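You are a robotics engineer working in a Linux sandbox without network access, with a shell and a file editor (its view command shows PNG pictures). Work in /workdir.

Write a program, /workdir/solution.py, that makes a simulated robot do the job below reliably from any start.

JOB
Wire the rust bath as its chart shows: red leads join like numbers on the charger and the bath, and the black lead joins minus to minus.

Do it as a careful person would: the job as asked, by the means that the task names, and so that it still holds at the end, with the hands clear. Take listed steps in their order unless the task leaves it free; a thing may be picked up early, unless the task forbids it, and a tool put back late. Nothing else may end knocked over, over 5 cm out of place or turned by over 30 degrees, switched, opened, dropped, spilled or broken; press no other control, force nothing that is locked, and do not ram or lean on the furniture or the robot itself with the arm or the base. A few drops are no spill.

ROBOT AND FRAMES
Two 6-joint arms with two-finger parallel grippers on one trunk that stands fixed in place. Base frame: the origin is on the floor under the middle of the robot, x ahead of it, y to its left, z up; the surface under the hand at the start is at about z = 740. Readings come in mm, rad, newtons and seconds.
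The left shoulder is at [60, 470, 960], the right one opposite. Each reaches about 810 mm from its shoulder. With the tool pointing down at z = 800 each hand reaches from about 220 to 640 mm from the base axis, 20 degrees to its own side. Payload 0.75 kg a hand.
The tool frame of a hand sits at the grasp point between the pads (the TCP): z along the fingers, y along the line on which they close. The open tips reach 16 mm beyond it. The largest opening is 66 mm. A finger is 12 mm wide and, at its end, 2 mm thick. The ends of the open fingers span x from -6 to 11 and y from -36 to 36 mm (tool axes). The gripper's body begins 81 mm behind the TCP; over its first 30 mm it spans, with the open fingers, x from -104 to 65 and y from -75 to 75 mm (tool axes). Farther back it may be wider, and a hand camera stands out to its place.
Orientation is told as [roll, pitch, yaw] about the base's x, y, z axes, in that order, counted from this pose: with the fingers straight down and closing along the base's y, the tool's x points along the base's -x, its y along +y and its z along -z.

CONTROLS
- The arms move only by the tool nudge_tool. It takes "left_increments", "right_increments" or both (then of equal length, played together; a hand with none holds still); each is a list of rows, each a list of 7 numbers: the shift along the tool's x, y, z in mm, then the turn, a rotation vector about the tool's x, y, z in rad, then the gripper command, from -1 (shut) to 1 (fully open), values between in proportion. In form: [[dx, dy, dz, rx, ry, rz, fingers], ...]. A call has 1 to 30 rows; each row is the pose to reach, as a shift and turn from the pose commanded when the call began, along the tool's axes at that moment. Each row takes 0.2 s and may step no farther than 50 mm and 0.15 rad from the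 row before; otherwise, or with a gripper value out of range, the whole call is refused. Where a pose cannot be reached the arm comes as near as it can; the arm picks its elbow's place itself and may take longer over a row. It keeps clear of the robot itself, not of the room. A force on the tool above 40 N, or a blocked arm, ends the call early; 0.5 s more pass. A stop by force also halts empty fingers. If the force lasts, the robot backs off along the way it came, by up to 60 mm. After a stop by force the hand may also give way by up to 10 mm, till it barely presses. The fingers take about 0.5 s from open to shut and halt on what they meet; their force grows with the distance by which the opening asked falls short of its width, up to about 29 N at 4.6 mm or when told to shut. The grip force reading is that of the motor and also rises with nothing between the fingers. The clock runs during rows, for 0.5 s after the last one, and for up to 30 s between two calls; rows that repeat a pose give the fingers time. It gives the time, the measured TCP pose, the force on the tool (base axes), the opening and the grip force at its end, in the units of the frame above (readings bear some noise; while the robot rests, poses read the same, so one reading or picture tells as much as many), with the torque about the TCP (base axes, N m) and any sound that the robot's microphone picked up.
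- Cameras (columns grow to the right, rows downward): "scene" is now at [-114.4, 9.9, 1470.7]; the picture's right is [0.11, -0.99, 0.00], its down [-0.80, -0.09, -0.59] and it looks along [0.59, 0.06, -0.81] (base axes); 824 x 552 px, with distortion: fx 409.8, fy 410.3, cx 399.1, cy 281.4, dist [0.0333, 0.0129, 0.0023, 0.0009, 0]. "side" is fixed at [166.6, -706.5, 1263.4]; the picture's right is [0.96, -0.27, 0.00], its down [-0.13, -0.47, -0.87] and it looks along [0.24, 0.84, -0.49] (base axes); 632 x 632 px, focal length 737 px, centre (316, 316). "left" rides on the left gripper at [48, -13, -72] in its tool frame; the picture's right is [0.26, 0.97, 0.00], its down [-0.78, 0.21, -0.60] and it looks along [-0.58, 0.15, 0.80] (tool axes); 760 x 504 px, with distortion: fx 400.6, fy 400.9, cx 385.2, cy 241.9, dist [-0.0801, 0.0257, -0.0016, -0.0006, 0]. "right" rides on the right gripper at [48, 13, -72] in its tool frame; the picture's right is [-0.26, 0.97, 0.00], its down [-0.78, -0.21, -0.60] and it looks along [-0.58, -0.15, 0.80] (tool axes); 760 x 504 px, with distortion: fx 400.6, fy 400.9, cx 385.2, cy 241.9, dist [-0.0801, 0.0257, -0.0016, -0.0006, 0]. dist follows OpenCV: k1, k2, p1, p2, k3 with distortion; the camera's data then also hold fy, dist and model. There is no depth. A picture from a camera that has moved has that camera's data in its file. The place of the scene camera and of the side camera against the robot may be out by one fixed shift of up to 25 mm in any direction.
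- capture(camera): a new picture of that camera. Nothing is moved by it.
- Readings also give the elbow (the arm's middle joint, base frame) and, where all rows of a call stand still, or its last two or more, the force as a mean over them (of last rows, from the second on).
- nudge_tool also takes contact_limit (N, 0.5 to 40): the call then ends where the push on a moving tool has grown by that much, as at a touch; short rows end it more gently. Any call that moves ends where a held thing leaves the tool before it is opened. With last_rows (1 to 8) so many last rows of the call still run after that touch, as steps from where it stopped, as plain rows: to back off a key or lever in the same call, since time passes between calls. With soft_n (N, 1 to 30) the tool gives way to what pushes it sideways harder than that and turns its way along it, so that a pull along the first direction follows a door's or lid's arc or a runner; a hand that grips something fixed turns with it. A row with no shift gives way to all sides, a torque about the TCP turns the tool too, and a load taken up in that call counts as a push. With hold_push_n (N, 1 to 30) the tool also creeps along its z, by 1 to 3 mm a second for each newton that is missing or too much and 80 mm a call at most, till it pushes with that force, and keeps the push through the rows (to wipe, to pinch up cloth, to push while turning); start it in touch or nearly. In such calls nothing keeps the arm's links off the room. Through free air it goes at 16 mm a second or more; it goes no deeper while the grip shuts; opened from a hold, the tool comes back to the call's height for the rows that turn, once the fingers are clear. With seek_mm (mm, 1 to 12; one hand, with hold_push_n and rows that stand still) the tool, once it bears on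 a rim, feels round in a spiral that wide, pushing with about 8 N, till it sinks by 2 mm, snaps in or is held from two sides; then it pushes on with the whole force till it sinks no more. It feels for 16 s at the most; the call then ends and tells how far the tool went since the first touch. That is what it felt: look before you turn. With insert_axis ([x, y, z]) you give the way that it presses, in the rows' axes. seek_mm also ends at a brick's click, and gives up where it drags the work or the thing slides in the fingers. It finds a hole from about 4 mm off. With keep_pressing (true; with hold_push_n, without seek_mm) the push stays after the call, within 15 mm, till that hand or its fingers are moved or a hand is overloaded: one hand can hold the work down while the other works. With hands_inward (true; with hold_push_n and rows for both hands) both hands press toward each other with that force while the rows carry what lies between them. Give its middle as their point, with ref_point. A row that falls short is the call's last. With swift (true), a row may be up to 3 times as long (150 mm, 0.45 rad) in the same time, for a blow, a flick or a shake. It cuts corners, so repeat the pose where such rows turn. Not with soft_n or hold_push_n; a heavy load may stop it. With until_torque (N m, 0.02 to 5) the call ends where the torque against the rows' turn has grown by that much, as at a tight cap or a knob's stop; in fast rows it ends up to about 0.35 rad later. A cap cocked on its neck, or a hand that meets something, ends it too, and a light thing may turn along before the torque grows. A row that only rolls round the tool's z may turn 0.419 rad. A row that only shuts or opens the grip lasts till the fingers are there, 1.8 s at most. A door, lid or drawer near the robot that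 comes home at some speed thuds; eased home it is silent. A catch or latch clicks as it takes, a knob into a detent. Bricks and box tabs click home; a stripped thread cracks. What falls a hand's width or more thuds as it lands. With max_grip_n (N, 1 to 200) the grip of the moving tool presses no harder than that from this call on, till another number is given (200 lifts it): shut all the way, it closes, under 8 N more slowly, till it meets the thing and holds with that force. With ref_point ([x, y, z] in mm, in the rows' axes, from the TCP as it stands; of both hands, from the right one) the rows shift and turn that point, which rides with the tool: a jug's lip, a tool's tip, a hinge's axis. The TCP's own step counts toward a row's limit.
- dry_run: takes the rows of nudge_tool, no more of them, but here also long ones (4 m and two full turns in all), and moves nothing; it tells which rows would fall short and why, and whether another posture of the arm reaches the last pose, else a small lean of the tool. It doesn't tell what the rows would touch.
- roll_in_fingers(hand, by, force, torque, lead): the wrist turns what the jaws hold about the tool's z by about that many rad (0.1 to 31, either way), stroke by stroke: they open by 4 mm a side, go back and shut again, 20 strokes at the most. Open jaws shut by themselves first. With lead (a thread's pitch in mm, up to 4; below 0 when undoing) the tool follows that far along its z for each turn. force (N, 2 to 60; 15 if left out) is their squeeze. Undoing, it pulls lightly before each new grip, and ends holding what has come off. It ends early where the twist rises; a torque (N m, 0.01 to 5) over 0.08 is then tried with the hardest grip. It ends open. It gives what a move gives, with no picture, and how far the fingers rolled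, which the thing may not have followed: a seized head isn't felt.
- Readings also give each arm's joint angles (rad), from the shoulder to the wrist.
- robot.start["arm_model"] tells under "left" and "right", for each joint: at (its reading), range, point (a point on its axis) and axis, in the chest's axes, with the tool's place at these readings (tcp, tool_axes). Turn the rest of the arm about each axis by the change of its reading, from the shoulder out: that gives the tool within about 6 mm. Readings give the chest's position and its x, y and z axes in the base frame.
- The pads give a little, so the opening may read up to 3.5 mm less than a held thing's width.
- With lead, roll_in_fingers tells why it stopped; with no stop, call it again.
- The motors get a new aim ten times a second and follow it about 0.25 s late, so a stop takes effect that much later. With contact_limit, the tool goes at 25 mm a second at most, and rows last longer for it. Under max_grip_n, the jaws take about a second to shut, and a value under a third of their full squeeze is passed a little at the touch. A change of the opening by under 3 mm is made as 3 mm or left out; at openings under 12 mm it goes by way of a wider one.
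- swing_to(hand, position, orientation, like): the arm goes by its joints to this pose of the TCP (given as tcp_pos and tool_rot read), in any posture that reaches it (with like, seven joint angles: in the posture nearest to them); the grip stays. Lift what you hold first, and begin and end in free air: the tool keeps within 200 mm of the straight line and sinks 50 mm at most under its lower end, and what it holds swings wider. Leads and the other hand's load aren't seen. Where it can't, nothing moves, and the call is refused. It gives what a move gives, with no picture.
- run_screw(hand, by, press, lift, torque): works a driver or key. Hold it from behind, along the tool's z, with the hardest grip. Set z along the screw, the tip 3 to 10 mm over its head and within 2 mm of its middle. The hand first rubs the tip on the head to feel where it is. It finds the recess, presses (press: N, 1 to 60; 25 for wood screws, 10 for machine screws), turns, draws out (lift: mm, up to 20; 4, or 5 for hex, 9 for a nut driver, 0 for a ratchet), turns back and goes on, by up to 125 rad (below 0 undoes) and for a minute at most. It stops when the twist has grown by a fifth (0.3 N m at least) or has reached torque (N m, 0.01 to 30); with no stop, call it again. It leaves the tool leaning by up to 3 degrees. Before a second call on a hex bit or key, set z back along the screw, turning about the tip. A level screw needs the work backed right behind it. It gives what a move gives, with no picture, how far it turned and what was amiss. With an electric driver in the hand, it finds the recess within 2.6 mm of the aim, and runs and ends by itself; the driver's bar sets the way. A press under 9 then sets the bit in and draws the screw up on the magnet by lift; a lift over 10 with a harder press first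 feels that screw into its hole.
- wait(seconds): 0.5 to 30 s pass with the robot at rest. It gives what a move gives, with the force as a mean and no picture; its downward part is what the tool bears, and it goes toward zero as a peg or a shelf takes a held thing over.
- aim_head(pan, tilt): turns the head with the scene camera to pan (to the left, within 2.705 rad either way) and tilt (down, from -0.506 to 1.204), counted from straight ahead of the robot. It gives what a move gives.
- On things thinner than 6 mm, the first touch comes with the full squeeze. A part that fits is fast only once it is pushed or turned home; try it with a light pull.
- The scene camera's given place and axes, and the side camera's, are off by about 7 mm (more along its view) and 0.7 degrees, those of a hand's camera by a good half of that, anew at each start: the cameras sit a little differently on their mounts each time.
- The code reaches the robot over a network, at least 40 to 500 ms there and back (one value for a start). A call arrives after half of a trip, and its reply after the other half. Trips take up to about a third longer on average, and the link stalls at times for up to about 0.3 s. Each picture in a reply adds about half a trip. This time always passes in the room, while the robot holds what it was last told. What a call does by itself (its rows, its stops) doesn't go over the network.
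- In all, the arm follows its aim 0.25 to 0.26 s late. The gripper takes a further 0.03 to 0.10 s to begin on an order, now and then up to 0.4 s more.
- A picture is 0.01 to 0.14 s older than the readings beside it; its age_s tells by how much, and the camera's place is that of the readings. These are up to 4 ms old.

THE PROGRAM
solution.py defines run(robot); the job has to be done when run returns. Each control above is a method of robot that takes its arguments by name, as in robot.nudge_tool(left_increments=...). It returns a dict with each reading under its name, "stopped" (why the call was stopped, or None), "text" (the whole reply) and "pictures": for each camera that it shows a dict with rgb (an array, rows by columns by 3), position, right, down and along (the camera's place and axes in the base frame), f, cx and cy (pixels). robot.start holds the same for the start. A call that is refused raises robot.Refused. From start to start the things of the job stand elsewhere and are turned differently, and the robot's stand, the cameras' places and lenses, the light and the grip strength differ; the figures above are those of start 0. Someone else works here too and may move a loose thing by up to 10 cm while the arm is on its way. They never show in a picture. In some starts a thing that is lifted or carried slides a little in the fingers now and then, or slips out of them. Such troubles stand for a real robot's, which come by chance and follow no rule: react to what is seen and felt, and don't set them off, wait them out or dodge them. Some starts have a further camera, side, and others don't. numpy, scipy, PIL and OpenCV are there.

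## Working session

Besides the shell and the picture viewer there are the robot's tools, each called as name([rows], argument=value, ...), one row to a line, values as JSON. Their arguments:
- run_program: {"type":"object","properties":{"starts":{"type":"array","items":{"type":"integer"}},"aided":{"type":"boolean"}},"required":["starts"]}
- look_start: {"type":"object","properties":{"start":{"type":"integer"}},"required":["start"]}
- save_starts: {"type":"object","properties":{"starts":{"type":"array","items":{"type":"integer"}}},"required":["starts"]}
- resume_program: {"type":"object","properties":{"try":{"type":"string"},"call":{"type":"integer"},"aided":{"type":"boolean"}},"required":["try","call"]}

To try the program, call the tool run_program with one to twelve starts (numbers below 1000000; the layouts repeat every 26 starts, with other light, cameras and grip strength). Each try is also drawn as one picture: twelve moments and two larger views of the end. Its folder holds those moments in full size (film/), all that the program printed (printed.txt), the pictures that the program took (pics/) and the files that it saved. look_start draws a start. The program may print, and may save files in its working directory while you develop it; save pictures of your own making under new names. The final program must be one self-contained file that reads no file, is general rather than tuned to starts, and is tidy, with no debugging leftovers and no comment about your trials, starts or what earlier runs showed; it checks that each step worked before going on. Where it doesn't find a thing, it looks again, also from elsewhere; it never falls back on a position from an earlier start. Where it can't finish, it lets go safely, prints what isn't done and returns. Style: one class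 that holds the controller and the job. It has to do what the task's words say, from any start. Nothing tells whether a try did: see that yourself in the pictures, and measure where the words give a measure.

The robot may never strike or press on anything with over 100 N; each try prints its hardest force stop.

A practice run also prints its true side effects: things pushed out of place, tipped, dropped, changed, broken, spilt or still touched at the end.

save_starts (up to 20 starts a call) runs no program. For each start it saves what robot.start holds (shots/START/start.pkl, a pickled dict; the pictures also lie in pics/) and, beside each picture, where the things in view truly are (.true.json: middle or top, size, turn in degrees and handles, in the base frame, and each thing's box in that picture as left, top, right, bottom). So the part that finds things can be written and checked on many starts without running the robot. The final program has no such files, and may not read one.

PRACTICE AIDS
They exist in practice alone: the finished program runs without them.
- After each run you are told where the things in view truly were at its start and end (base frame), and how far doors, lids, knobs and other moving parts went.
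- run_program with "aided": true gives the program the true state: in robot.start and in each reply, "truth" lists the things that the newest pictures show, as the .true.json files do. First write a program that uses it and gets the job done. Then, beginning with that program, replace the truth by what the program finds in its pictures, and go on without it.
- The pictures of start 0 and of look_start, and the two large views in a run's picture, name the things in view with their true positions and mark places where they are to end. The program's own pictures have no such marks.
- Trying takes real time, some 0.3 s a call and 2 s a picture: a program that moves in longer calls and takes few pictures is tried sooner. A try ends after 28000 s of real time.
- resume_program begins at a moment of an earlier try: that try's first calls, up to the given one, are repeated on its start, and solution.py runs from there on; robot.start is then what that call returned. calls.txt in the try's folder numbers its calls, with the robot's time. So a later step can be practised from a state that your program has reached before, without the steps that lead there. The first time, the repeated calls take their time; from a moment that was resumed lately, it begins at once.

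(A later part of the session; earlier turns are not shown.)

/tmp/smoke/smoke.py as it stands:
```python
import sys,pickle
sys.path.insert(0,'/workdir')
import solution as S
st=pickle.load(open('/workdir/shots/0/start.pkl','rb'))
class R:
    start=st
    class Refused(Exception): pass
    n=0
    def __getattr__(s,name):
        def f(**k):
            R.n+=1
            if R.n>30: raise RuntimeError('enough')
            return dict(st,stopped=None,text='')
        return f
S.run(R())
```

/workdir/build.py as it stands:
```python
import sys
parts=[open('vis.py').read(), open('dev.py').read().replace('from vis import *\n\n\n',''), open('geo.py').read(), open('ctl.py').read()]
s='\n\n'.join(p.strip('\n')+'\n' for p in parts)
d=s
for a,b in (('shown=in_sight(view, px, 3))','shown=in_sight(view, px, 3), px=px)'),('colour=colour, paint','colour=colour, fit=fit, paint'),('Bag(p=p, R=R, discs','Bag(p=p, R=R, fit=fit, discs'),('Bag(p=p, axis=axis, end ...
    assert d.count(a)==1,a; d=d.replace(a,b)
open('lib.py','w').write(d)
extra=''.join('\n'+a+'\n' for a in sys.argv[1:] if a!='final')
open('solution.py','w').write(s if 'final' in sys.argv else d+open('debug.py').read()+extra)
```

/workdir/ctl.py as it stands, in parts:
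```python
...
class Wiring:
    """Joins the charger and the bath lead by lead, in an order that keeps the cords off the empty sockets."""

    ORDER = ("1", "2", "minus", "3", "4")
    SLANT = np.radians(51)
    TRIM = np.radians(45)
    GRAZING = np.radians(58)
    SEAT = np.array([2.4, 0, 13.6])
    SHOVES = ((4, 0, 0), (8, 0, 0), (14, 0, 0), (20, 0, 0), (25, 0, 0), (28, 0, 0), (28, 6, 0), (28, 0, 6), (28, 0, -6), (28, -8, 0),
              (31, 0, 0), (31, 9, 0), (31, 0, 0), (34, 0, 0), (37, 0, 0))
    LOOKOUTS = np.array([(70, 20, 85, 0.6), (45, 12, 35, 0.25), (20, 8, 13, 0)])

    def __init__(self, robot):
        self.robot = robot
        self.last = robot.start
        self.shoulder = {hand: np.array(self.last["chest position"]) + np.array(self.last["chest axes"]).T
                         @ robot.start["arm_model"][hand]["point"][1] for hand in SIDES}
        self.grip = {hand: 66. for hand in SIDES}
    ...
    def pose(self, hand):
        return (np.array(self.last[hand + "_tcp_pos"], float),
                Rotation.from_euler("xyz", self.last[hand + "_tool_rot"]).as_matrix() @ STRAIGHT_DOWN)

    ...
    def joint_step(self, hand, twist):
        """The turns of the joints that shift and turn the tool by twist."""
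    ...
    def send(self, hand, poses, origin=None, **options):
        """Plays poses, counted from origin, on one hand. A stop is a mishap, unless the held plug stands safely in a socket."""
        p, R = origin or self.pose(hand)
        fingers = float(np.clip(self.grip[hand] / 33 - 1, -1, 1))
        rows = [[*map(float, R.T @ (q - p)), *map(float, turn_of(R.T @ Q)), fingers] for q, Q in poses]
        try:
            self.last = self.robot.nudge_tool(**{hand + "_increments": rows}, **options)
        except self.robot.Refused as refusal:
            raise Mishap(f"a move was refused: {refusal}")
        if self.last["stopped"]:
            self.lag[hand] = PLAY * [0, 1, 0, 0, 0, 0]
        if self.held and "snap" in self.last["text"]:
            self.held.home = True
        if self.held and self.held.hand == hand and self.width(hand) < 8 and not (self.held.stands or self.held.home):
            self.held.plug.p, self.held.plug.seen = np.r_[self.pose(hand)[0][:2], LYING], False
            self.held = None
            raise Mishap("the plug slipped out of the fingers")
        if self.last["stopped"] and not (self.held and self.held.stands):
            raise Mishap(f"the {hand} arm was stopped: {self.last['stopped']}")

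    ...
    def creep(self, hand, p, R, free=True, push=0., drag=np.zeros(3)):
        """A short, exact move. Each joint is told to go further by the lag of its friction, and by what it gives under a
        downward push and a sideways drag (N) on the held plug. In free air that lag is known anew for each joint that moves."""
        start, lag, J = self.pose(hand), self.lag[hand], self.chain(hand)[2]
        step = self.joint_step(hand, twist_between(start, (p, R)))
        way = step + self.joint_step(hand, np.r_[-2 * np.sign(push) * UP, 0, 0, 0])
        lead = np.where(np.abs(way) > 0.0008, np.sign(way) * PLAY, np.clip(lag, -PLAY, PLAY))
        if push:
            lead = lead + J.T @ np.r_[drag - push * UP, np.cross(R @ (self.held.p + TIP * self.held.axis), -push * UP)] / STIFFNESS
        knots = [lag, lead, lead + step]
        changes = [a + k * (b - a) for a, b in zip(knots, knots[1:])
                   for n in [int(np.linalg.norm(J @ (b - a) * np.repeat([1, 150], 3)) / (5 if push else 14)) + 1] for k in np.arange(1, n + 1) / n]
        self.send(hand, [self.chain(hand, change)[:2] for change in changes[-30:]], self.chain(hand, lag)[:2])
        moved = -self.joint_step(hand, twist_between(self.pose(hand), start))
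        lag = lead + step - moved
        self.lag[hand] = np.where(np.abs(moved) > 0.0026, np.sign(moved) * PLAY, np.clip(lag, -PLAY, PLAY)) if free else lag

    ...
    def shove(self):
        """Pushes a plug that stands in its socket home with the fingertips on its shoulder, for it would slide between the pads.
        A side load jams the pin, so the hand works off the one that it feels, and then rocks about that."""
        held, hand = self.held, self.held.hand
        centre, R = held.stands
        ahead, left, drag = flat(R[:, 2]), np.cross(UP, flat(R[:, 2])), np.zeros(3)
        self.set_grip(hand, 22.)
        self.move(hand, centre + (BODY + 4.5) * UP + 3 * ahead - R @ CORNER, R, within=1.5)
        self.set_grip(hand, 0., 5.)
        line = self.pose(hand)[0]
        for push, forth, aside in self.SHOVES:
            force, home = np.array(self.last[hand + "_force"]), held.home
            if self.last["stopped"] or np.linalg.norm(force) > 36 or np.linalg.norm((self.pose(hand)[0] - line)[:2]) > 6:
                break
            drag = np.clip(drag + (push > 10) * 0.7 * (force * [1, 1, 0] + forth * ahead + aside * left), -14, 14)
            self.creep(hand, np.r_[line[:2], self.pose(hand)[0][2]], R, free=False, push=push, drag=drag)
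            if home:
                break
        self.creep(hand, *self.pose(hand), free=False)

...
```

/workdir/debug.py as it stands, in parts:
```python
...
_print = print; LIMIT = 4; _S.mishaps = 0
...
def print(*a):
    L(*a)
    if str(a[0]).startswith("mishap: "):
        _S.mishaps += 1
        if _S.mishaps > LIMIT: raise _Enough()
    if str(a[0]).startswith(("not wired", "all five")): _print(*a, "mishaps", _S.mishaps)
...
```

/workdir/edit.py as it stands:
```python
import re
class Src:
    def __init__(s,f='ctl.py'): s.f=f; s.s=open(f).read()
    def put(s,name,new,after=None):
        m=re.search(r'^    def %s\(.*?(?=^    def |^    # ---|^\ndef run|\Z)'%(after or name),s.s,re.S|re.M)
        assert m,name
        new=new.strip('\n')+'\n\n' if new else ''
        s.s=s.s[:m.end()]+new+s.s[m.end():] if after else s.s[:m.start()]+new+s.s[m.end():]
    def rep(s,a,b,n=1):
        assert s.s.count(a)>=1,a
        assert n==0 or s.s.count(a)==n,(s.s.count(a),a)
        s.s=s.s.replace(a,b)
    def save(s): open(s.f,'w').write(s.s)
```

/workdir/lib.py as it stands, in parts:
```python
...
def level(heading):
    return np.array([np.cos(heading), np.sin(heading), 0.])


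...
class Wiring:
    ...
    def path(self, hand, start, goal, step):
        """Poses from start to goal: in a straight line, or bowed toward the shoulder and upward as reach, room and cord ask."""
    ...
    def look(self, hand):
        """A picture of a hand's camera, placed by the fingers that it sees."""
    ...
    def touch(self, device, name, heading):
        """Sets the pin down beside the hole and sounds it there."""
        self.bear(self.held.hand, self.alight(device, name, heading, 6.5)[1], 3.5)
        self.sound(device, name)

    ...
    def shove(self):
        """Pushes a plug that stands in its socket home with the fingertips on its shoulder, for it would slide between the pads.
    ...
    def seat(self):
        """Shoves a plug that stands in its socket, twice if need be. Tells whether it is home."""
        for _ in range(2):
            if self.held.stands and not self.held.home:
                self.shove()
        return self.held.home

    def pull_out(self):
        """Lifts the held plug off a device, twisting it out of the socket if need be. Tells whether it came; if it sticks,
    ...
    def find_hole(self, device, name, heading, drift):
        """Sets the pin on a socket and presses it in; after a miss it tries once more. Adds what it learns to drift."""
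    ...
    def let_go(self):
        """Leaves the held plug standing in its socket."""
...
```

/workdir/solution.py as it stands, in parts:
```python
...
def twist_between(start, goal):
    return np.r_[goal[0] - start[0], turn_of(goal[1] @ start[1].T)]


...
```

```bash
cd /workdir; d=$(ls -d runs/*_start106 | tail -1); echo $d; sed 's/  */ /g' $d/log.txt | cut -c1-150
```

```text
runs/056_start106
touch bath 2 0.03
 #299 t391 r 2 c[ 499. -113.8 893. ] -> [ 498.3 -115. 882.4] F [1. 0. 2.] w 13.6 
 #300 t392 r 2 c[ 496.6 -115. 893. ] -> [ 495.7 -115.9 884.5] F [ 3. 3. -3.] w 13.6 
 #301 t393 r 2 c[ 496.6 -115. 893. ] -> [ 495.4 -114.6 892.1] F [ 3. 4. -3.] w 13.6 
 lower right [ 496.6 -115. 884. ] R[ 3. -0. -57.] 2
 #302 t394 r 2 c[ 496.6 -115. 890. ] -> [ 497.3 -114.7 894.1] F [-0. 0. 0.] w 13.6 
 #303 t395 r 2 c[ 496.6 -115. 887.5] -> [ 497.5 -114.5 890.4] F [-3. -3. 0.] w 13.6 
 #304 t396 r 2 c[ 496.6 -115. 885. ] -> [ 497. -114.8 886. ] F [-0. -0. 1.] w 13.6 
 #305 t397 r 2 c[ 496.6 -115. 882.5] -> [ 496.1 -114.8 882.9] F [0. 0. 1.] w 13.6 
 #306 t398 r 2 c[ 496.6 -115. 880. ] -> [ 496. -114.9 882.2] F [-2. -1. 3.] w 13.6 
 = -1.76
 #307 t400 r 3 c[ 496. -114.9 882.2] F3 -> [ 496.2 -114.8 882. ] F [-1. 2. 8.] w 13.6 
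 sound bath 2
 sight right bath 2 2 6
 #308 pic right true [507.0, -116.0, 873.0] tilt 1 yaw 161.0
 held False 0.75 0.72 [ 3.3 -0.5 12.1] slant 59.6
 dev bath [ 546.6 -192.2 844.2] [ 0.1 -0. 0.1] d [-0.3 0.3 -0.1] score 0.40 [0, 12, 0, 0, 25]
 dev bath [ 544.1 -189.9 844.9] [0.5 0.2 1. ] d [-2.7 2.6 0.6] score 0.31 [0, 5, 0, 0, 25]
 dev bath [ 543.4 -189.5 845. ] [0.5 0.5 1. ] d [-3.4 3. -2.2] score 0.29 [0, 4, 0, 0, 24]
 dev bath [ 547.4 -192.4 844. ] [-0. 0.1 -0.1] d [0.5 0. 2.4] score 0.44 [0, 14, 0, 0, 26]
 = True
 = sounded [4.4 0.2 6.9] 
 #309 t401 r 4 c[ 496.2 -114.8 891. ] -> [ 495.1 -115.7 883.6] F [ 2. 1. -2.] w 13.6 
 #310 t403 r 3 c[ 501.8 -109. 891. ] -> [ 500.2 -109.3 893.8] F [-2. -3. 1.] w 13.6 
lower right [ 501.8 -109. 882. ] R[ 3. -0. -57.] 2
 #311 t404 r 2 c[ 501.8 -109. 888. ] -> [ 502.3 -108.9 892.2] F [-3. -3. 1.] w 13.6 
 #312 t405 r 2 c[ 501.8 -109. 885.5] -> [ 502.6 -108.8 886.8] F [-2. -3. 1.] w 13.6 
 #313 t406 r 2 c[ 501.8 -109. 883. ] -> [ 502.2 -109.5 883.7] F [2. 0. 0.] w 13.6 
 #314 t407 r 2 c[ 501.8 -109. 880.5] -> [ 501.6 -108.9 881.2] F [-3. -3. 6.] w 13.6 
 #315 t408 r 2 c[ 501.8 -109. 878. ] -> [ 501.7 -108.9 881.1] F [-8. -4. 7.] w 13.6 
 = -0.90
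press 844.03
 pivot -0.03
 #316 t409 r 3 c[ 500.6 -109. 881. ] F4 -> [ 500.5 -108.9 880.7] F [-4. -2. 8.] w 13.6 
 #317 t410 r 2 c[ 500.5 -108.9 880.7] F5 -> [ 499.5 -108.5 876.7] F [2. 2. 6.] w 13.6 
 #318 t412 r 4 c[ 500.5 -108.7 876.7] F5 -> [ 499.9 -108.1 873.8] F [-2. -3. 7.] w 13.6 
 #319 t414 r 7 c[ 500.5 -109.1 873.8] F5 -> [ 499.6 -109. 872. ] F [-2. 1. 6.] w 13.6 
 #320 t416 r 8 c[ 500.5 -108.7 872. ] F5 -> [ 499.9 -108.1 871.9] F [-4. -5. 8.] w 13.6 
 #321 t418 r 7 c[ 500.5 -109.1 871.9] F7 -> [ 500.2 -109.2 871.2] F [-2. 0. 9.] w 13.6 
 #322 t421 r 9 c[ 500.5 -108.7 871.2] F10 -> [ 500.8 -107.8 870.2] F [-4. -4. 14.] w 13.6 
 #323 t423 r 7 c[ 500.5 -109.1 870.2] F12 -> [ 500.6 -109.1 870.1] F [ 1. 3. 13.] w 13.6 
 #324 t425 r 8 c[ 500.5 -108.7 870.1] F15 -> [ 500.9 -107.9 869.5] F [-1. -3. 17.] w 13.6 
 #325 t427 r 7 c[ 500.5 -109.1 869.5] F17 -> [ 500.6 -109.5 868.7] F [ 5. 4. 14.] w 13.6 
 #326 t430 r 9 c[ 500.5 -108.7 868.7] F20 -> [ 500.5 -108.8 865.5] F [ 3. 0. 18.] w 13.6 ['heard: snap']
 #327 t431 r 4 c[ 500.5 -108.9 865.5] F20 -> [ 500.3 -109.2 865.4] F [ 6. 5. 18.] w 13.6 
 #328 t432 r 4 c[ 500.3 -109.2 865.4] -> [ 500.2 -109.1 865.7] F [-1. 1. 5.] w 13.6 
 = 16.25
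gap
 #329 pic right true [511.0, -110.0, 857.0] tilt 1 yaw 160.0
= 0 
 #330 t435 r 3 -> [ 500.2 -109.1 865.7] F [ 0. 0. -1.] w 25.5 {'max_grip_n': 200.0} 
 #331 t437 r 5 c[ 472.2 -110.3 881.7] -> [ 472.5 -111.3 875. ] F [ 2. 3. -2.] w 25.5 
 #332 t438 r 3 m[ 430.3 -112. 955.7] -> [ 429.3 -111.5 960.7] F [ 2. 4. -2.] w 25.5 
 #333 pic right true [511.0, -110.0, 857.0] tilt 1 yaw 160.0
```

```bash
cd /workdir && cat > y6.py <<'EOF'
def go(w,bath,heading):
    send=w.send
    def deaf(*a,**k):
        send(*a,**k)
        if w.held: w.held.home=False
    w.send=deaf
    w.touch(bath,'2',heading); w.find_hole(bath,'2',heading,0.3*level(heading)); w.seat()
    came=w.pull_out(); _print('came',came); w.look('right')
    if not came: w.shove(); w.let_go()
    w.look('right')
EOF
python3 rs3.py y6.py >/dev/null
```

```text
(no output)
```

resume_program(try="054_start106", call=298, aided=true)

```text
start 106: the program ran to its end; ended at 546 s after 106 calls; force stops 1, the hardest at 41 N; side effects: none; picture: runs/057_start106/film.png
truly, at the start (base frame, mm): red lead middle [279.0, -82.0, 743.0]; red banana plug middle [270.0, 187.0, 747.0], turned -179.0 degrees; red banana plug middle [289.0, -351.0, 747.0], turned -180.0 degrees; red lead middle [333.0, -105.0, 743.0]; red banana plug middle [332.0, 164.0, 747.0], turned 179.0 degrees; red banana plug middle [334.0, -374.0, 747.0], turned 178.0 degrees; red lead middle [402.0, -73.0, 743.0]; red banana plug middle [402.0, 196.0, 747.0], turned -180.0 degrees; red banana plug middle [402.0, -342.0, 747.0], turned 180.0 degrees; red lead middle [442.0, -100.0, 743.0]; red banana plug middle [447.0, 169.0, 747.0], turned 178.0 degrees; red banana plug middle [437.0, -369.0, 747.0], turned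 177.0 degrees; black lead middle [369.0, -70.0, 743.0]; black banana plug middle [369.0, 199.0, 747.0], turned -180.0 degrees; black banana plug middle [369.0, -339.0, 747.0], turned 180.0 degrees; blue charger middle [582.0, 60.0, 780.0], turned -88.0 degrees
truly, at the end (base frame, mm): red lead middle [642.0, 3.0, 918.0]; red banana plug middle [562.0, 135.0, 831.0], turned 5.0 degrees; red banana plug middle [605.0, -106.0, 857.0], turned 121.0 degrees; red lead middle [614.0, -19.0, 847.0]; red banana plug middle [563.0, 97.0, 831.0], turned 10.0 degrees; red banana plug middle [515.0, -106.0, 857.0], turned 154.0 degrees; red lead middle [402.0, -73.0, 743.0]; red banana plug middle [402.0, 196.0, 747.0], turned 180.0 degrees; red banana plug middle [402.0, -342.0, 748.0], turned -180.0 degrees; red lead middle [440.0, -100.0, 743.0]; red banana plug middle [447.0, 169.0, 747.0], turned 179.0 degrees; red banana plug middle [437.0, -369.0, 748.0], turned 179.0 degrees; black lead middle [401.0, -60.0, 747.0]; black banana plug middle [386.0, 206.0, 747.0], turned 1.0 degrees; black banana plug middle [345.0, -311.0, 748.0], turned -41.0 degrees; grey rust bath middle [552.0, -192.0, 793.0], turned -90.0 degrees
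came False
```

```bash
cd /workdir; d=$(ls -d runs/*_start106 | tail -1); echo $d; sed -n '/^press/,$p' $d/log.txt | sed 's/  */ /g; s/c\[[^]]*\]//; s/{.max_grip_n.: /g/' | cut -c1-130
```

```text
runs/057_start106
press 844.09
 pivot -0.03
 #316 t409 r 3  F4 -> [ 500.4 -108.1 875.8] F [-1. -0. 8.] w 13.6 
 #317 t411 r 6  F5 -> [ 499.9 -109. 872.3] F [2. 3. 5.] w 13.6 
 #318 t414 r 9  F5 -> [ 500.6 -107.7 871.6] F [-6. -6. 10.] w 13.6 
 #319 t416 r 7  F7 -> [ 499.9 -109.1 871.1] F [3. 3. 8.] w 13.6 
 #320 t418 r 9  F10 -> [ 500.8 -107.8 870.6] F [-2. -4. 14.] w 13.6 
 #321 t420 r 6  F12 -> [ 500.3 -108.6 870.3] F [ 1. 2. 14.] w 13.6 
 #322 t422 r 9  F15 -> [ 500.9 -107.8 869.6] F [-2. -4. 18.] w 13.6 
 #323 t424 r 7  F17 -> [ 500.7 -109.3 867.4] F [ 4. 3. 15.] w 13.6 
 #324 t427 r 8  F17 -> [ 500.9 -108.3 865.5] F [ 1. -2. 18.] w 13.6 ['heard: snap']
 #325 t429 r 8  F17 -> [ 500.3 -109.5 865.4] F [ 4. 4. 16.] w 13.6 
 #326 t431 r 9  F20 -> [ 500.9 -108.7 865.1] F [-1. -4. 23.] w 13.6 
 #327 t433 r 4  -> [ 500.9 -108.5 865.4] F [-5. -3. 8.] w 13.6 
 = 16.68
shove
 #328 t435 r 3 -> [ 500.9 -108.6 865.4] F [-0. 0. 1.] w 21.7 g200.0} 
 #329 t436 r 5  -> [ 498.3 -108. 888.1] F [ 3. 4. -2.] w 21.7 
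 #330 t438 r 2  -> [ 497.1 -108.4 897.1] F [ 2. 4. -2.] w 21.7 
 #331 t440 r 3 -> [ 497. -108.6 897.9] F [ 2. 4. -1.] w 3.5 g5.0} 
 #332 t442 r 6  F4 -> [ 496.6 -108.9 897.6] F [0. 2. 2.] w 3.5 
 #333 t443 r 3  F8 -> [ 496.6 -108.9 897. ] F [2. 3. 8.] w 3.5 
 #334 t444 r 3  F14 -> [ 496.4 -108.6 896.9] F [ 0. -2. 12.] w 3.5 
 #335 t446 r 4  F20 -> [ 496.5 -108.5 896.6] F [ 0. 0. 20.] w 3.5 
 #336 t447 r 4  F25 -> [ 496.4 -108.7 896.6] F [ 0. -1. 24.] w 3.5 
 #337 t448 r 3  F28 -> [ 496.9 -109.5 896.6] F [-2. -1. 28.] w 3.8 
 #338 t449 r 2  F28 -> [ 497.2 -109.8 896.6] F [-2. -0. 25.] w 3.5 
 #339 t451 r 4  F28 -> [ 497.2 -109.3 896.6] F [ 0. -3. 26.] w 3.8 
 #340 t452 r 5  F28 -> [ 497.7 -109.9 896.6] F [-3. 1. 27.] w 3.5 
 #341 t454 r 4  F28 -> [ 496.9 -109.4 896.3] F [ 3. 1. 32.] w 3.8 
 #342 t455 r 3  F31 -> [ 496.8 -109.4 896.3] F [ 2. 1. 33.] w 3.8 
 #343 t456 r 4  F31 -> [ 497.4 -109.8 896.3] F [-2. 3. 31.] w 3.5 
 #344 t458 r 2  F31 -> [ 497.3 -109.6 896.3] F [-1. -0. 30.] w 3.8 
 #345 t459 r 3  F34 -> [ 497.2 -109.6 896.3] F [ 2. 1. 34.] w 3.8 
 #346 t460 r 3  F37 -> [ 497.5 -109.7 896.2] F [-2. -1. 36.] w 3.8 
 #347 t462 r 7  -> [ 497.7 -109.4 897.3] F [-3. -2. 5.] w 3.8 
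shove
 #348 t464 r 3 -> [ 497.3 -109.1 897.4] F [ 1. 0. -0.] w 21.7 g200.0} 
 #349 t465 r 2  -> [ 498.7 -107.2 899.8] F [-2. -3. 1.] w 21.7 
 #350 t466 r 2  -> [ 499.1 -108.8 899.3] F [ 0. -1. 2.] w 21.7 
 #351 t468 r 3 -> [ 498.7 -109.1 898.5] F [-1. -2. 2.] w 3.1 g5.0} 
 #352 t469 r 3  F4 -> [ 499.2 -108.9 897.3] F [-1. 0. 8.] w 3.1 
 #353 t471 r 3  F8 -> [ 499.6 -108.7 897. ] F [-1. 0. 12.] w 3.1 
 #354 t472 r 4  F14 -> [ 499.3 -108.9 896.8] F [ 0. 1. 20.] w 3.1 
 #355 t474 r 4  F20 -> [ 499.1 -108.6 896.5] F [ 0. 0. 26.] w 3.1 
 #356 t475 r 3  F25 -> [ 498.8 -108.7 896.4] F [ 0. -2. 29.] w 3.1 
 #357 t476 r 3  F28 -> [ 498.8 -108.9 896.4] F [-1. -3. 33.] w 3.1 
 #358 t477 r 3  F28 -> [ 499.9 -110.1 896.2] F [-3. 2. 32.] w 3.1 
 #359 t479 r 4  F28 -> [ 499.6 -109.7 896.1] F [ 0. -2. 35.] w 3.1 
 #360 t480 r 4  F28 -> [ 499.8 -110.1 896.1] F [-0. 2. 32.] w 3.1 
 #361 t481 r 3  F28 -> [ 499.1 -109.7 896.2] F [ 3. -1. 33.] w 3.1 
 #362 t483 r 3  F31 -> [ 499.1 -109.8 896.1] F [ 3. 2. 36.] w 3.1 
 #363 t484 r 6  -> [ 498.9 -108.9 897.3] F [-0. 1. 4.] w 3.1 
pull_out
 #364 t487 r 3 -> [ 498.9 -108.9 897.4] F [ 1. -0. -0.] w 22.0 g200.0} 
 #365 t488 r 3  -> [ 495.3 -108.9 874.4] F [ 1. -0. 1.] w 22.0 
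 #366 t489 r 2  -> [ 492.5 -107.5 872.3] F [-1. -3. 1.] w 22.0 
 #367 t490 r 2  -> [ 493.2 -110.1 870.7] F [-2. -3. 0.] w 22.0 
 #368 t491 r 3  -> [ 493.1 -108.8 872.2] F [-0. -1. -1.] w 22.0 
 #369 t493 r 3 -> [ 493. -108.5 873. ] F [ 0. -1. 0.] w 13.6 g200.0} 
 #370 t494 r 4  F-2 -> [ 492.9 -109.6 872.7] F [ 3. 4. -2.] w 13.6 
 #371 t497 r 8  F-5 -> [ 491.9 -108.7 873.2] F [-3. -4. -1.] w 13.6 
 #372 t499 r 8  F-8 -> [ 494.3 -109. 873.2] F [-0. 2. -0.] w 13.6 
 #373 t501 r 8  F-11 -> [ 496.6 -110.5 882.1] F [-2. -6. -9.] w 13.6 
 #374 t504 r 10  F-14 -> [ 494.9 -108. 873.7] F [ 7. 9. -12.] w 13.6 
 #375 t506 r 9  F-17 -> [ 499. -110.3 892.7] F [ -2. -7. -11.] w 13.6 
 #376 t507 r 3  -> [ 492.3 -106.6 874.7] F [ 2. 8. -7.] w 13.6 
 #377 t509 r 4  -> [ 492.6 -107.8 874. ] F [-0. -0. 2.] w 13.6 
 = False
 #378 pic right true [511.0, -108.0, 858.0] tilt 1 yaw 159.0
shove
 #379 t511 r 3 -> [ 492.4 -107.9 873.9] F [ 0. 0. -1.] w 21.7 g200.0} 
 #380 t513 r 4  -> [ 497.2 -108.4 889.5] F [ 0. -0. -2.] w 21.7 
 #381 t514 r 2  -> [ 500. -109.2 897.9] F [ 1. 1. -2.] w 21.7 
 #382 t515 r 2  -> [ 498.9 -109.2 898.3] F [ 4. 3. -1.] w 21.7 
 #383 t517 r 3 -> [ 495.9 -107.7 898.9] F [ 1. 2. -0.] w 3.1 g5.0} 
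 #384 t519 r 6  F4 -> [ 495.7 -107.9 898.5] F [1. 1. 4.] w 3.1 
 #385 t520 r 3  F8 -> [ 495.5 -108. 898. ] F [ 0. 0. 10.] w 3.1 
 #386 t521 r 3  F14 -> [ 495.6 -107.9 897.9] F [-2. -3. 13.] w 3.1 
 #387 t523 r 5  F20 -> [ 495.2 -108.2 897. ] F [-0. -1. 18.] w 3.1 
 #388 t525 r 5  F25 -> [ 495. -108.4 896.7] F [ 2. 5. 29.] w 3.1 
 #389 t526 r 3  F28 -> [ 495. -108.2 896.7] F [-0. -0. 27.] w 3.1 
 #390 t527 r 2  F28 -> [ 495.4 -108.2 896.7] F [-2. -2. 25.] w 3.1 
 #391 t528 r 3  F28 -> [ 495.3 -107.2 896.5] F [-0. -2. 26.] w 3.1 
 #392 t530 r 4  F28 -> [ 496.2 -108.1 896.4] F [ 1. 2. 28.] w 3.1 
 #393 t531 r 4  F28 -> [ 495.7 -107.4 896.5] F [ 1. -2. 28.] w 3.1 
 #394 t532 r 3  F31 -> [ 495.4 -107.4 896.2] F [ 1. -1. 32.] w 3.1 
 #395 t534 r 4  F31 -> [ 495.6 -107.6 896.2] F [-6. 1. 28.] w 3.1 
 #396 t535 r 4  F31 -> [ 495.4 -107.5 896.1] F [ 5. 6. 33.] w 3.1 
 #397 t537 r 3  F34 -> [ 495.6 -107.4 896.1] F [-5. -4. 35.] w 3.1 
 #398 t538 r 4  F37 -> [ 495.3 -107.2 896.7] F [-4. -3. 3.] w 2.8 ['stops so far: 1, the hardest at 41 N', 'stopped in row 4 (righ
 #399 t540 r 7  -> [ 498.7 -105.2 902.8] F [ 3. 2. -17.] w 3.1 ['stops so far: 1, the hardest at 41 N']
gap
 #400 pic right true [515.0, -106.0, 860.0] tilt 0 yaw 154.0
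= 0 
 #401 t542 r 3 -> [502.7 -99. 951.4] F [ 0. 0. -2.] w 25.9 g200.0} ['stops so far: 1, the hardest at 41 N']
 #402 t544 r 5  -> [481. -97.7 993.1] F [ 3. 4. -2.] w 25.9 ['stops so far: 1, the hardest at 41 N']
 #403 t546 r 7  -> [ 431.7 -106.3 1043.9] F [ 2. 4. -1.] w 25.9 ['stops so far: 1, the hardest at 41 N']
 #404 pic right true [515.0, -106.0, 857.0] tilt 1 yaw 154.0
```

```bash
cd /workdir && cat > ed21.py <<'EOF'
from edit import Src
s=Src('ctl.py')
s.rep("(31, 0, 0), (34, 0, 0), (37, 0, 0))", "(31, 0, 0), (34, 0, 0))")
s.rep("np.linalg.norm(force) > 36 or", "np.linalg.norm(force) > 35 or")
s.rep('''        moved = -self.joint_step(hand, twist_between(self.pose(hand), start))
''','''        if self.last["stopped"]:
            return
        moved = -self.joint_step(hand, twist_between(self.pose(hand), start))
''')
s.save()
EOF
python3 ed21.py; cp ctl.py ctl_v13.py; python3 build.py final; python3 chk.py; (cd /tmp/smoke && python3 smoke.py 2>&1 | tail -1); cp solution.py final_v13.py; diff final_v12.py final_v13.py
```

```text
RuntimeError: enough
558c558
<               (31, 0, 0), (31, 9, 0), (31, 0, 0))
---
>               (31, 0, 0), (31, 9, 0), (31, 0, 0), (34, 0, 0))
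619c619
<         """Plays poses, counted from origin, on one hand."""
---
>         """Plays poses, counted from origin, on one hand. A stop is a mishap, unless the held plug stands safely in a socket."""
635c635
<         if self.last["stopped"]:
---
>         if self.last["stopped"] and not (self.held and self.held.stands):
695a696,697
>         if self.last["stopped"]:
>             return
1353c1355
<             if (home or force > (21 if depth > 3.5 else 10) or np.linalg.norm(self.last[hand + "_force"]) > 34
---
>             if (home or force > (21 if depth > 3.5 else 10) or np.linalg.norm(self.last[hand + "_force"]) > 34 or self.last["stopped"]
1374c1376
<             if np.linalg.norm(force) > 37 or np.linalg.norm((self.pose(hand)[0] - line)[:2]) > 6:
---
>             if self.last["stopped"] or np.linalg.norm(force) > 35 or np.linalg.norm((self.pose(hand)[0] - line)[:2]) > 6:
1381a1384,1390
>     def seat(self):
>         """Shoves a plug that stands in its socket, twice if need be. Tells whether it is home."""
>         for _ in range(2):
>             if self.held.stands and not self.held.home:
>                 self.shove()
>         return self.held.home
> 
1384c1393
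<         the hand only lifts the device a little, and sinks again as it eases off."""
---
>         the fingers slip off it or feel the device's weight, and go back down."""
1396c1405
<             if self.pose(hand)[0][2] > start[2] + 18:
---
>             if self.last["stopped"] or self.pose(hand)[0][2] > start[2] + 18:
1399c1408,1411
<         if held.stands and self.pose(hand)[0][2] < start[2] + 12:
---
>         if held.stands and (self.pose(hand)[0][2] < start[2] + 12 or self.last[hand + "_force"][2] < -6 or self.width(hand) < 11):
>             if self.width(hand) < 11:
>                 self.set_grip(hand, 22.)
>             self.creep(hand, start, R, free=False)
1426,1428c1438
<             if held.stands and not held.home:
<                 self.shove()
<             if held.home:
---
>             if self.seat():
1432c1442
<                 self.shove()
---
>                 self.seat()
1540a1551
>                 self.seat()
```

run_program(starts=[127,129,107,110,121])

```text
start 127: the program ran to its end; ended at 1350 s after 846 calls; force stops 0; side effects: none; picture: runs/058_start127/film.png
truly, at the start (base frame, mm): red lead middle [285.0, 52.0, 743.0]; red banana plug middle [287.0, 321.0, 747.0], turned 178.0 degrees; red banana plug middle [284.0, -217.0, 747.0], turned 178.0 degrees; red lead middle [334.0, 37.0, 743.0]; red banana plug middle [337.0, 306.0, 747.0], turned 178.0 degrees; red banana plug middle [331.0, -232.0, 747.0], turned 177.0 degrees; red lead middle [402.0, 27.0, 743.0]; red banana plug middle [402.0, 296.0, 747.0], turned -180.0 degrees; red banana plug middle [402.0, -242.0, 747.0], turned 180.0 degrees; red lead middle [435.0, 35.0, 743.0]; red banana plug middle [435.0, 304.0, 747.0], turned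 -180.0 degrees; red banana plug middle [435.0, -234.0, 747.0], turned 180.0 degrees; black lead middle [369.0, 30.0, 743.0]; black banana plug middle [369.0, 299.0, 747.0], turned -180.0 degrees; black banana plug middle [369.0, -239.0, 747.0], turned 180.0 degrees; grey rust bath middle [564.0, -90.0, 793.0], turned -84.0 degrees
truly, at the end (base frame, mm): red lead middle [624.0, 123.0, 840.0]; red banana plug middle [530.0, 242.0, 831.0], turned 16.0 degrees; red banana plug middle [608.0, 0.0, 857.0], turned 155.0 degrees; red lead middle [608.0, 84.0, 860.0]; red banana plug middle [537.0, 205.0, 831.0], turned 26.0 degrees; red banana plug middle [518.0, -9.0, 858.0], turned 180.0 degrees; red lead middle [626.0, 4.0, 860.0]; red banana plug middle [544.0, 167.0, 831.0], turned 14.0 degrees; red banana plug middle [625.0, -171.0, 857.0], turned -121.0 degrees; red lead middle [608.0, -21.0, 862.0]; red banana plug middle [550.0, 130.0, 831.0], turned 10.0 degrees; red banana plug middle [535.0, -180.0, 857.0], turned -159.0 degrees; black lead middle [622.0, 5.0, 843.0]; black banana plug middle [557.0, 93.0, 831.0], turned 3.0 degrees; black banana plug middle [542.0, -93.0, 857.0], turned -132.0 degrees; grooved sheave middle [565.0, -615.0, 748.0], turned -90.0 degrees
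all five leads are plugged in

start 129: the program ran to its end; ended at 1075 s after 823 calls; force stops 0; side effects: none; picture: runs/058_start129/film.png
truly, at the start (base frame, mm): red lead middle [296.0, 167.0, 743.0]; red banana plug middle [294.0, 436.0, 747.0], turned 179.0 degrees; red banana plug middle [298.0, -102.0, 747.0], turned 179.0 degrees; red lead middle [336.0, 125.0, 743.0]; red banana plug middle [336.0, 394.0, 747.0], turned -180.0 degrees; red banana plug middle [336.0, -144.0, 747.0], turned 180.0 degrees; red lead middle [402.0, 127.0, 743.0]; red banana plug middle [402.0, 396.0, 747.0], turned -180.0 degrees; red banana plug middle [402.0, -142.0, 747.0], turned 180.0 degrees; red lead middle [468.0, 166.0, 743.0]; red banana plug middle [473.0, 435.0, 747.0], turned 178.0 degrees; red banana plug middle [464.0, -103.0, 747.0], turned 177.0 degrees; black lead middle [369.0, 130.0, 743.0]; black banana plug middle [369.0, 399.0, 747.0], turned -180.0 degrees; black banana plug middle [369.0, -139.0, 747.0], turned 180.0 degrees; blue charger middle [549.0, 263.0, 780.0], turned -92.0 degrees
truly, at the end (base frame, mm): red lead middle [635.0, 205.0, 839.0]; red banana plug middle [535.0, 340.0, 831.0], turned 18.0 degrees; red banana plug middle [636.0, 96.0, 857.0], turned 100.0 degrees; red lead middle [616.0, 202.0, 842.0]; red banana plug middle [533.0, 302.0, 831.0], turned 17.0 degrees; red banana plug middle [546.0, 99.0, 857.0], turned 173.0 degrees; red lead middle [625.0, 84.0, 889.0]; red banana plug middle [532.0, 264.0, 831.0], turned 22.0 degrees; red banana plug middle [630.0, -76.0, 857.0], turned 96.0 degrees; red lead middle [491.0, 122.0, 796.0]; red banana plug middle [530.0, 226.0, 831.0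], turned -3.0 degrees; red banana plug middle [490.0, -109.0, 748.0], turned -4.0 degrees; black lead middle [617.0, 69.0, 869.0]; black banana plug middle [529.0, 188.0, 831.0], turned 0.0 degrees; black banana plug middle [558.0, 13.0, 857.0], turned 141.0 degrees; blue charger middle [549.0, 263.0, 780.0], turned -92.0 degrees
mishap: the plug slipped out of the fingers
mishap: the plug does not take its place in the fingers
mishap: the plug is out of the hands' reach
mishap: the plug is out of the hands' reach
mishap: the plug is out of the hands' reach
mishap: the plug is out of the hands' reach
mishap: the plug is out of the hands' reach
mishap: the plug is out of the hands' reach
mishap: the plug is out of the hands' reach
mishap: the plug is out of the hands' reach
mishap: the plug is out of the hands' reach
mishap: the plug is out of the hands' reach
mishap: the plug is out of the hands' reach
mishap: the plug is out of the hands' reach
mishap: the plug is out of the hands' reach
mishap: the plug is out of the hands' reach
not wired: 4 of the bath is empty

start 107: the program ran to its end; ended at 1438 s after 910 calls; force stops 0; side effects: none; picture: runs/058_start107/film.png
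truly, at the start (base frame, mm): red lead middle [286.0, 76.0, 743.0]; red banana plug middle [300.0, 344.0, 747.0], turned 176.0 degrees; red banana plug middle [272.0, -193.0, 747.0], turned 175.0 degrees; red lead middle [336.0, 75.0, 743.0]; red banana plug middle [336.0, 344.0, 747.0], turned -180.0 degrees; red banana plug middle [336.0, -194.0, 747.0], turned 180.0 degrees; red lead middle [402.0, 77.0, 743.0]; red banana plug middle [402.0, 346.0, 747.0], turned -180.0 degrees; red banana plug middle [402.0, -192.0, 747.0], turned 180.0 degrees; red lead middle [435.0, 85.0, 743.0]; red banana plug middle [435.0, 354.0, 747.0], turned -180.0 degrees; red banana plug middle [435.0, -184.0, 747.0], turned 180.0 degrees; black lead middle [369.0, 80.0, 743.0]; black banana plug middle [369.0, 349.0, 747.0], turned -180.0 degrees; black banana plug middle [369.0, -189.0, 747.0], turned 180.0 degrees; blue charger middle [527.0, 218.0, 780.0], turned -90.0 degrees
truly, at the end (base frame, mm): red lead middle [605.0, 162.0, 832.0]; red banana plug middle [510.0, 294.0, 831.0], turned 10.0 degrees; red banana plug middle [597.0, 55.0, 857.0], turned 113.0 degrees; red lead middle [568.0, 135.0, 844.0]; red banana plug middle [510.0, 256.0, 831.0], turned 18.0 degrees; red banana plug middle [507.0, 53.0, 857.0], turned 171.0 degrees; red lead middle [612.0, 55.0, 871.0]; red banana plug middle [510.0, 218.0, 831.0], turned 14.0 degrees; red banana plug middle [600.0, -117.0, 857.0], turned 120.0 degrees; red lead middle [583.0, 35.0, 875.0]; red banana plug middle [511.0, 180.0, 831.0], turned 2.0 degrees; red banana plug middle [510.0, -119.0, 857.0], turned -157.0 degrees; black lead middle [572.0, 48.0, 862.0]; black banana plug middle [511.0, 142.0, 831.0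], turned 2.0 degrees; black banana plug middle [524.0, -32.0, 857.0], turned -64.0 degrees; blue charger middle [527.0, 218.0, 780.0], turned -90.0 degrees
all five leads are plugged in

start 110: the program ran to its end; ended at 2542 s after 1401 calls; force stops 0; side effects: none; picture: runs/058_start110/film.png
truly, at the start (base frame, mm): red lead middle [238.0, -7.0, 743.0]; red banana plug middle [240.0, 262.0, 747.0], turned 178.0 degrees; red banana plug middle [236.0, -276.0, 747.0], turned 178.0 degrees; red lead middle [280.0, -34.0, 743.0]; red banana plug middle [274.0, 235.0, 747.0], turned 180.0 degrees; red banana plug middle [286.0, -303.0, 747.0], turned 179.0 degrees; red lead middle [352.0, -23.0, 743.0]; red banana plug middle [352.0, 246.0, 747.0], turned -180.0 degrees; red banana plug middle [352.0, -292.0, 747.0], turned 180.0 degrees; red lead middle [422.0, -28.0, 743.0]; red banana plug middle [431.0, 241.0, 747.0], turned 177.0 degrees; red banana plug middle [413.0, -297.0, 747.0], turned 176.0 degrees; black lead middle [319.0, -20.0, 743.0]; black banana plug middle [319.0, 249.0, 747.0], turned -180.0 degrees; black banana plug middle [319.0, -289.0, 747.0], turned 180.0 degrees; blue charger middle [533.0, 120.0, 780.0], turned -90.0 degrees
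truly, at the end (base frame, mm): red lead middle [589.0, 73.0, 830.0]; red banana plug middle [521.0, 220.0, 831.0], turned 13.0 degrees; red banana plug middle [596.0, -37.0, 857.0], turned 124.0 degrees; red lead middle [589.0, 55.0, 868.0]; red banana plug middle [508.0, 185.0, 831.0], turned -6.0 degrees; red banana plug middle [506.0, -34.0, 857.0], turned 143.0 degrees; red lead middle [582.0, -28.0, 900.0]; red banana plug middle [495.0, 149.0, 831.0], turned 5.0 degrees; red banana plug middle [590.0, -209.0, 857.0], turned 165.0 degrees; red lead middle [561.0, -39.0, 877.0]; red banana plug middle [482.0, 113.0, 831.0], turned -28.0 degrees; red banana plug middle [500.0, -206.0, 857.0], turned 180.0 degrees; black lead middle [501.0, -1.0, 815.0]; black banana plug middle [469.0, 77.0, 831.0], turned -153.0 degrees; black banana plug middle [499.0, -88.0, 770.0], turned -114.0 degrees; grooved sheave middle [515.0, -665.0, 748.0], turned -90.0 degrees
mishap: a plug is nowhere to be seen
mishap: a plug is nowhere to be seen
mishap: a plug is nowhere to be seen
mishap: a plug is nowhere to be seen
mishap: a plug is nowhere to be seen
mishap: a plug is nowhere to be seen
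mishap: a plug is nowhere to be seen
mishap: a plug is nowhere to be seen
mishap: a plug is nowhere to be seen
mishap: a plug is nowhere to be seen
mishap: a plug is nowhere to be seen
mishap: a plug is nowhere to be seen
mishap: a plug is nowhere to be seen
mishap: a plug is nowhere to be seen
not wired: minus of the bath is empty

start 121: the program ran to its end; ended at 1202 s after 924 calls; force stops 0; side effects: none; picture: runs/058_start121/film.png
truly, at the start (base frame, mm): red lead middle [323.0, 68.0, 743.0]; red banana plug middle [321.0, 337.0, 747.0], turned 179.0 degrees; red banana plug middle [326.0, -201.0, 747.0], turned 179.0 degrees; red lead middle [386.0, 66.0, 743.0]; red banana plug middle [386.0, 335.0, 747.0], turned 179.0 degrees; red banana plug middle [386.0, -203.0, 747.0], turned 178.0 degrees; red lead middle [452.0, 77.0, 743.0]; red banana plug middle [452.0, 346.0, 747.0], turned -180.0 degrees; red banana plug middle [452.0, -192.0, 747.0], turned 180.0 degrees; red lead middle [508.0, 50.0, 743.0]; red banana plug middle [485.0, 317.0, 747.0], turned -176.0 degrees; red banana plug middle [532.0, -218.0, 747.0], turned -177.0 degrees; black lead middle [419.0, 80.0, 743.0]; black banana plug middle [419.0, 349.0, 747.0], turned -180.0 degrees; black banana plug middle [419.0, -189.0, 747.0], turned 180.0 degrees; grey rust bath middle [616.0, -25.0, 793.0], turned -88.0 degrees
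truly, at the end (base frame, mm): red lead middle [674.0, 166.0, 847.0]; red banana plug middle [565.0, 301.0, 831.0], turned 11.0 degrees; red banana plug middle [662.0, 60.0, 857.0], turned 87.0 degrees; red lead middle [544.0, 100.0, 835.0]; red banana plug middle [566.0, 263.0, 831.0], turned 4.0 degrees; red banana plug middle [572.0, 57.0, 857.0], turned 174.0 degrees; red lead middle [677.0, 66.0, 894.0]; red banana plug middle [568.0, 225.0, 831.0], turned 19.0 degrees; red banana plug middle [667.0, -112.0, 857.0], turned 167.0 degrees; red lead middle [634.0, 12.0, 878.0]; red banana plug middle [568.0, 187.0, 833.0], turned -20.0 degrees; red banana plug middle [577.0, -115.0, 857.0], turned -178.0 degrees; black lead middle [658.0, 58.0, 855.0]; black banana plug middle [570.0, 149.0, 831.0], turned 8.0 degrees; black banana plug middle [590.0, -28.0, 857.0], turned 148.0 degrees; blue charger middle [585.0, 226.0, 780.0], turned -88.0 degrees
mishap: the right hand can't get at the socket
all five leads are plugged in
```

```bash
cd /workdir && python3 - <<'EOF'
from PIL import Image, ImageDraw
import glob,os
def L(d,k): return sorted(glob.glob(d+'/pics/*%s.png'%k),key=lambda f:int(os.path.basename(f).split('_')[0]))
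A=L('runs/058_start110','scene'); B=L('runs/058_start129','scene')
print([os.path.basename(f) for f in A]); print([os.path.basename(f) for f in B])
fs=A[4:10]+B[9:15]
W=Image.new('RGB',(1560,4*300))
for i,f in enumerate(fs):
    im=Image.open(f).crop((300,130,560,280) if i<6 else (240,130,500,280)).resize((520,300),Image.LANCZOS); ImageDraw.Draw(im).text((4,4),f[9:],fill=(255,0,255)); W.paste(im,((i%3)*520,(i//3)*300))
W.save('v/a.png')
EOF
```

```text
['000_scene.png', '005_scene.png', '103_scene.png', '208_scene.png', '275_scene.png', '369_scene.png', '417_scene.png', '540_scene.png', '585_scene.png', '630_scene.png', '675_scene.png', '720_scene.png', '765_scene.png', '810_scene.png', '855_scene.png', '900_scene.png', '945_scene.png', '989_scene.png', '1033_scene.png', '1077_scene.png', '1121_scene.png', '1165_scene.png', '1242_scene.png', '1316_scene.png', '1391_scene.png', '1468_scene.png']
['000_scene.png', '004_scene.png', '033_scene.png', '122_scene.png', '190_scene.png', '252_scene.png', '321_scene.png', '384_scene.png', '478_scene.png', '593_scene.png', '671_scene.png', '749_scene.png', '863_scene.png', '864_scene.png', '865_scene.png', '866_scene.png', '867_scene.png', '868_scene.png', '869_scene.png', '870_scene.png', '871_scene.png', '872_scene.png', '873_scene.png', '874_scene.png', '875_scene.png', '876_scene.png', '877_scene.png']
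```

View /workdir/v/a.png

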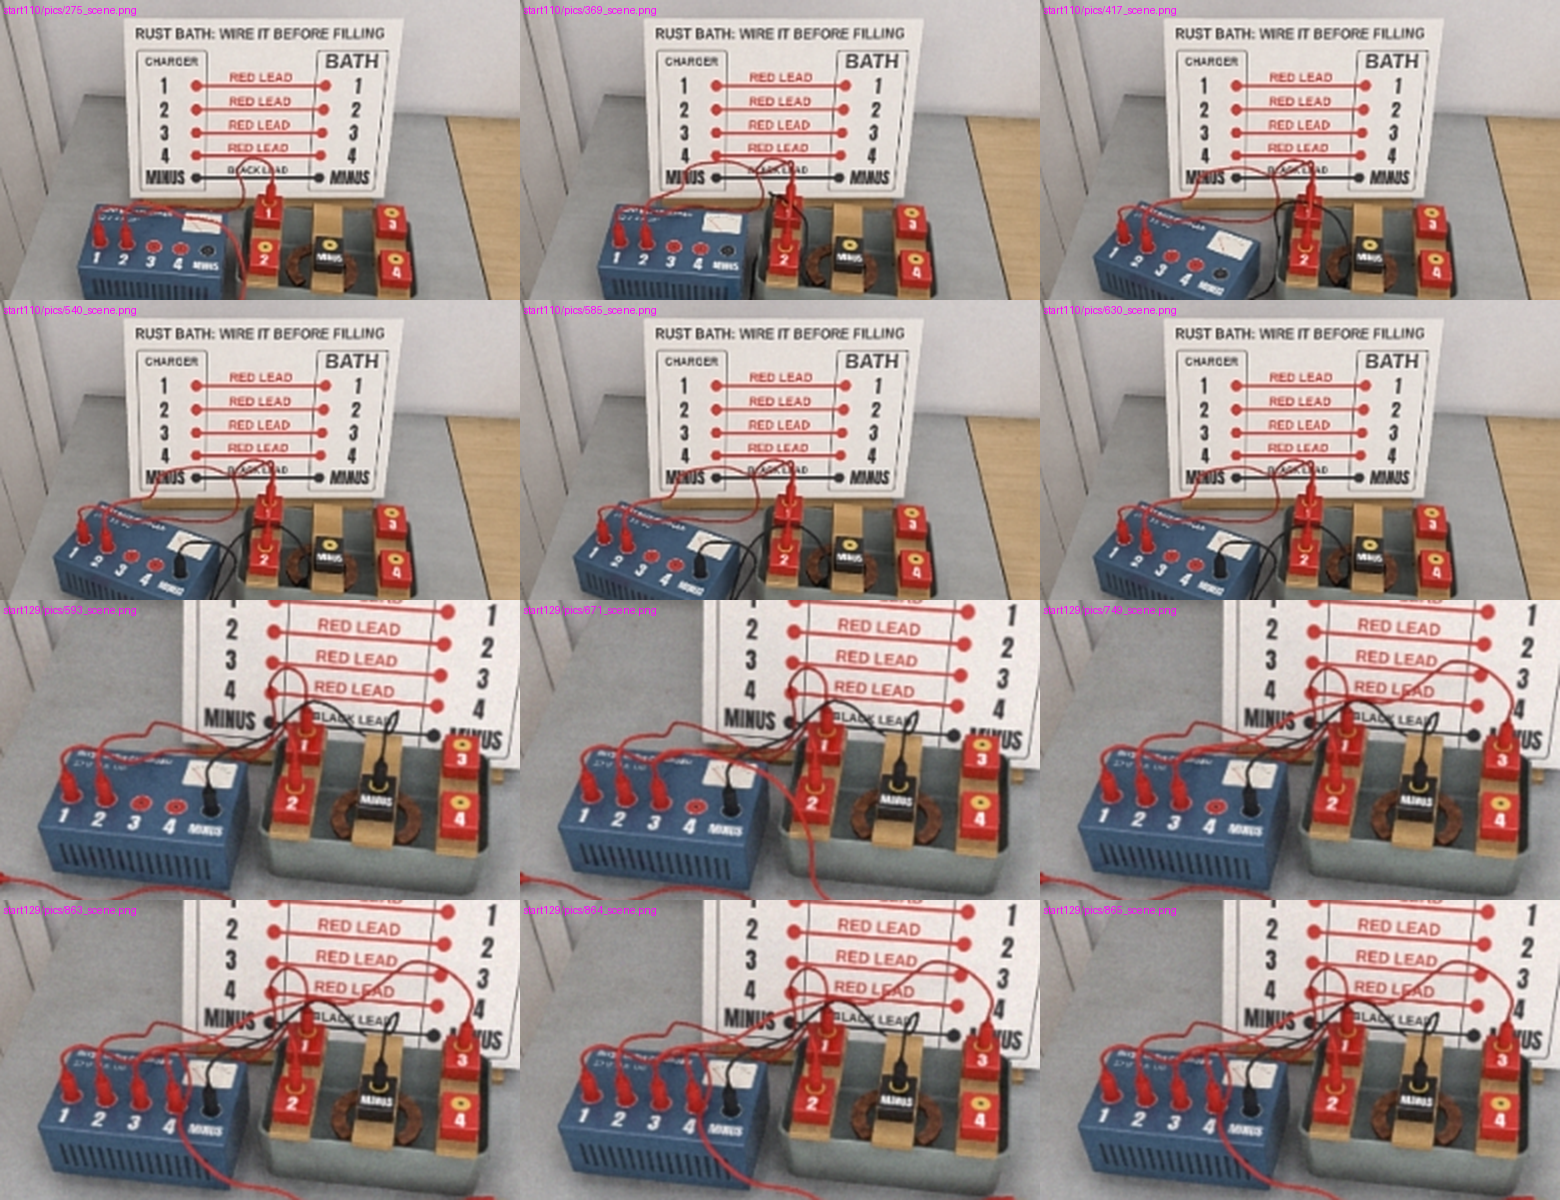

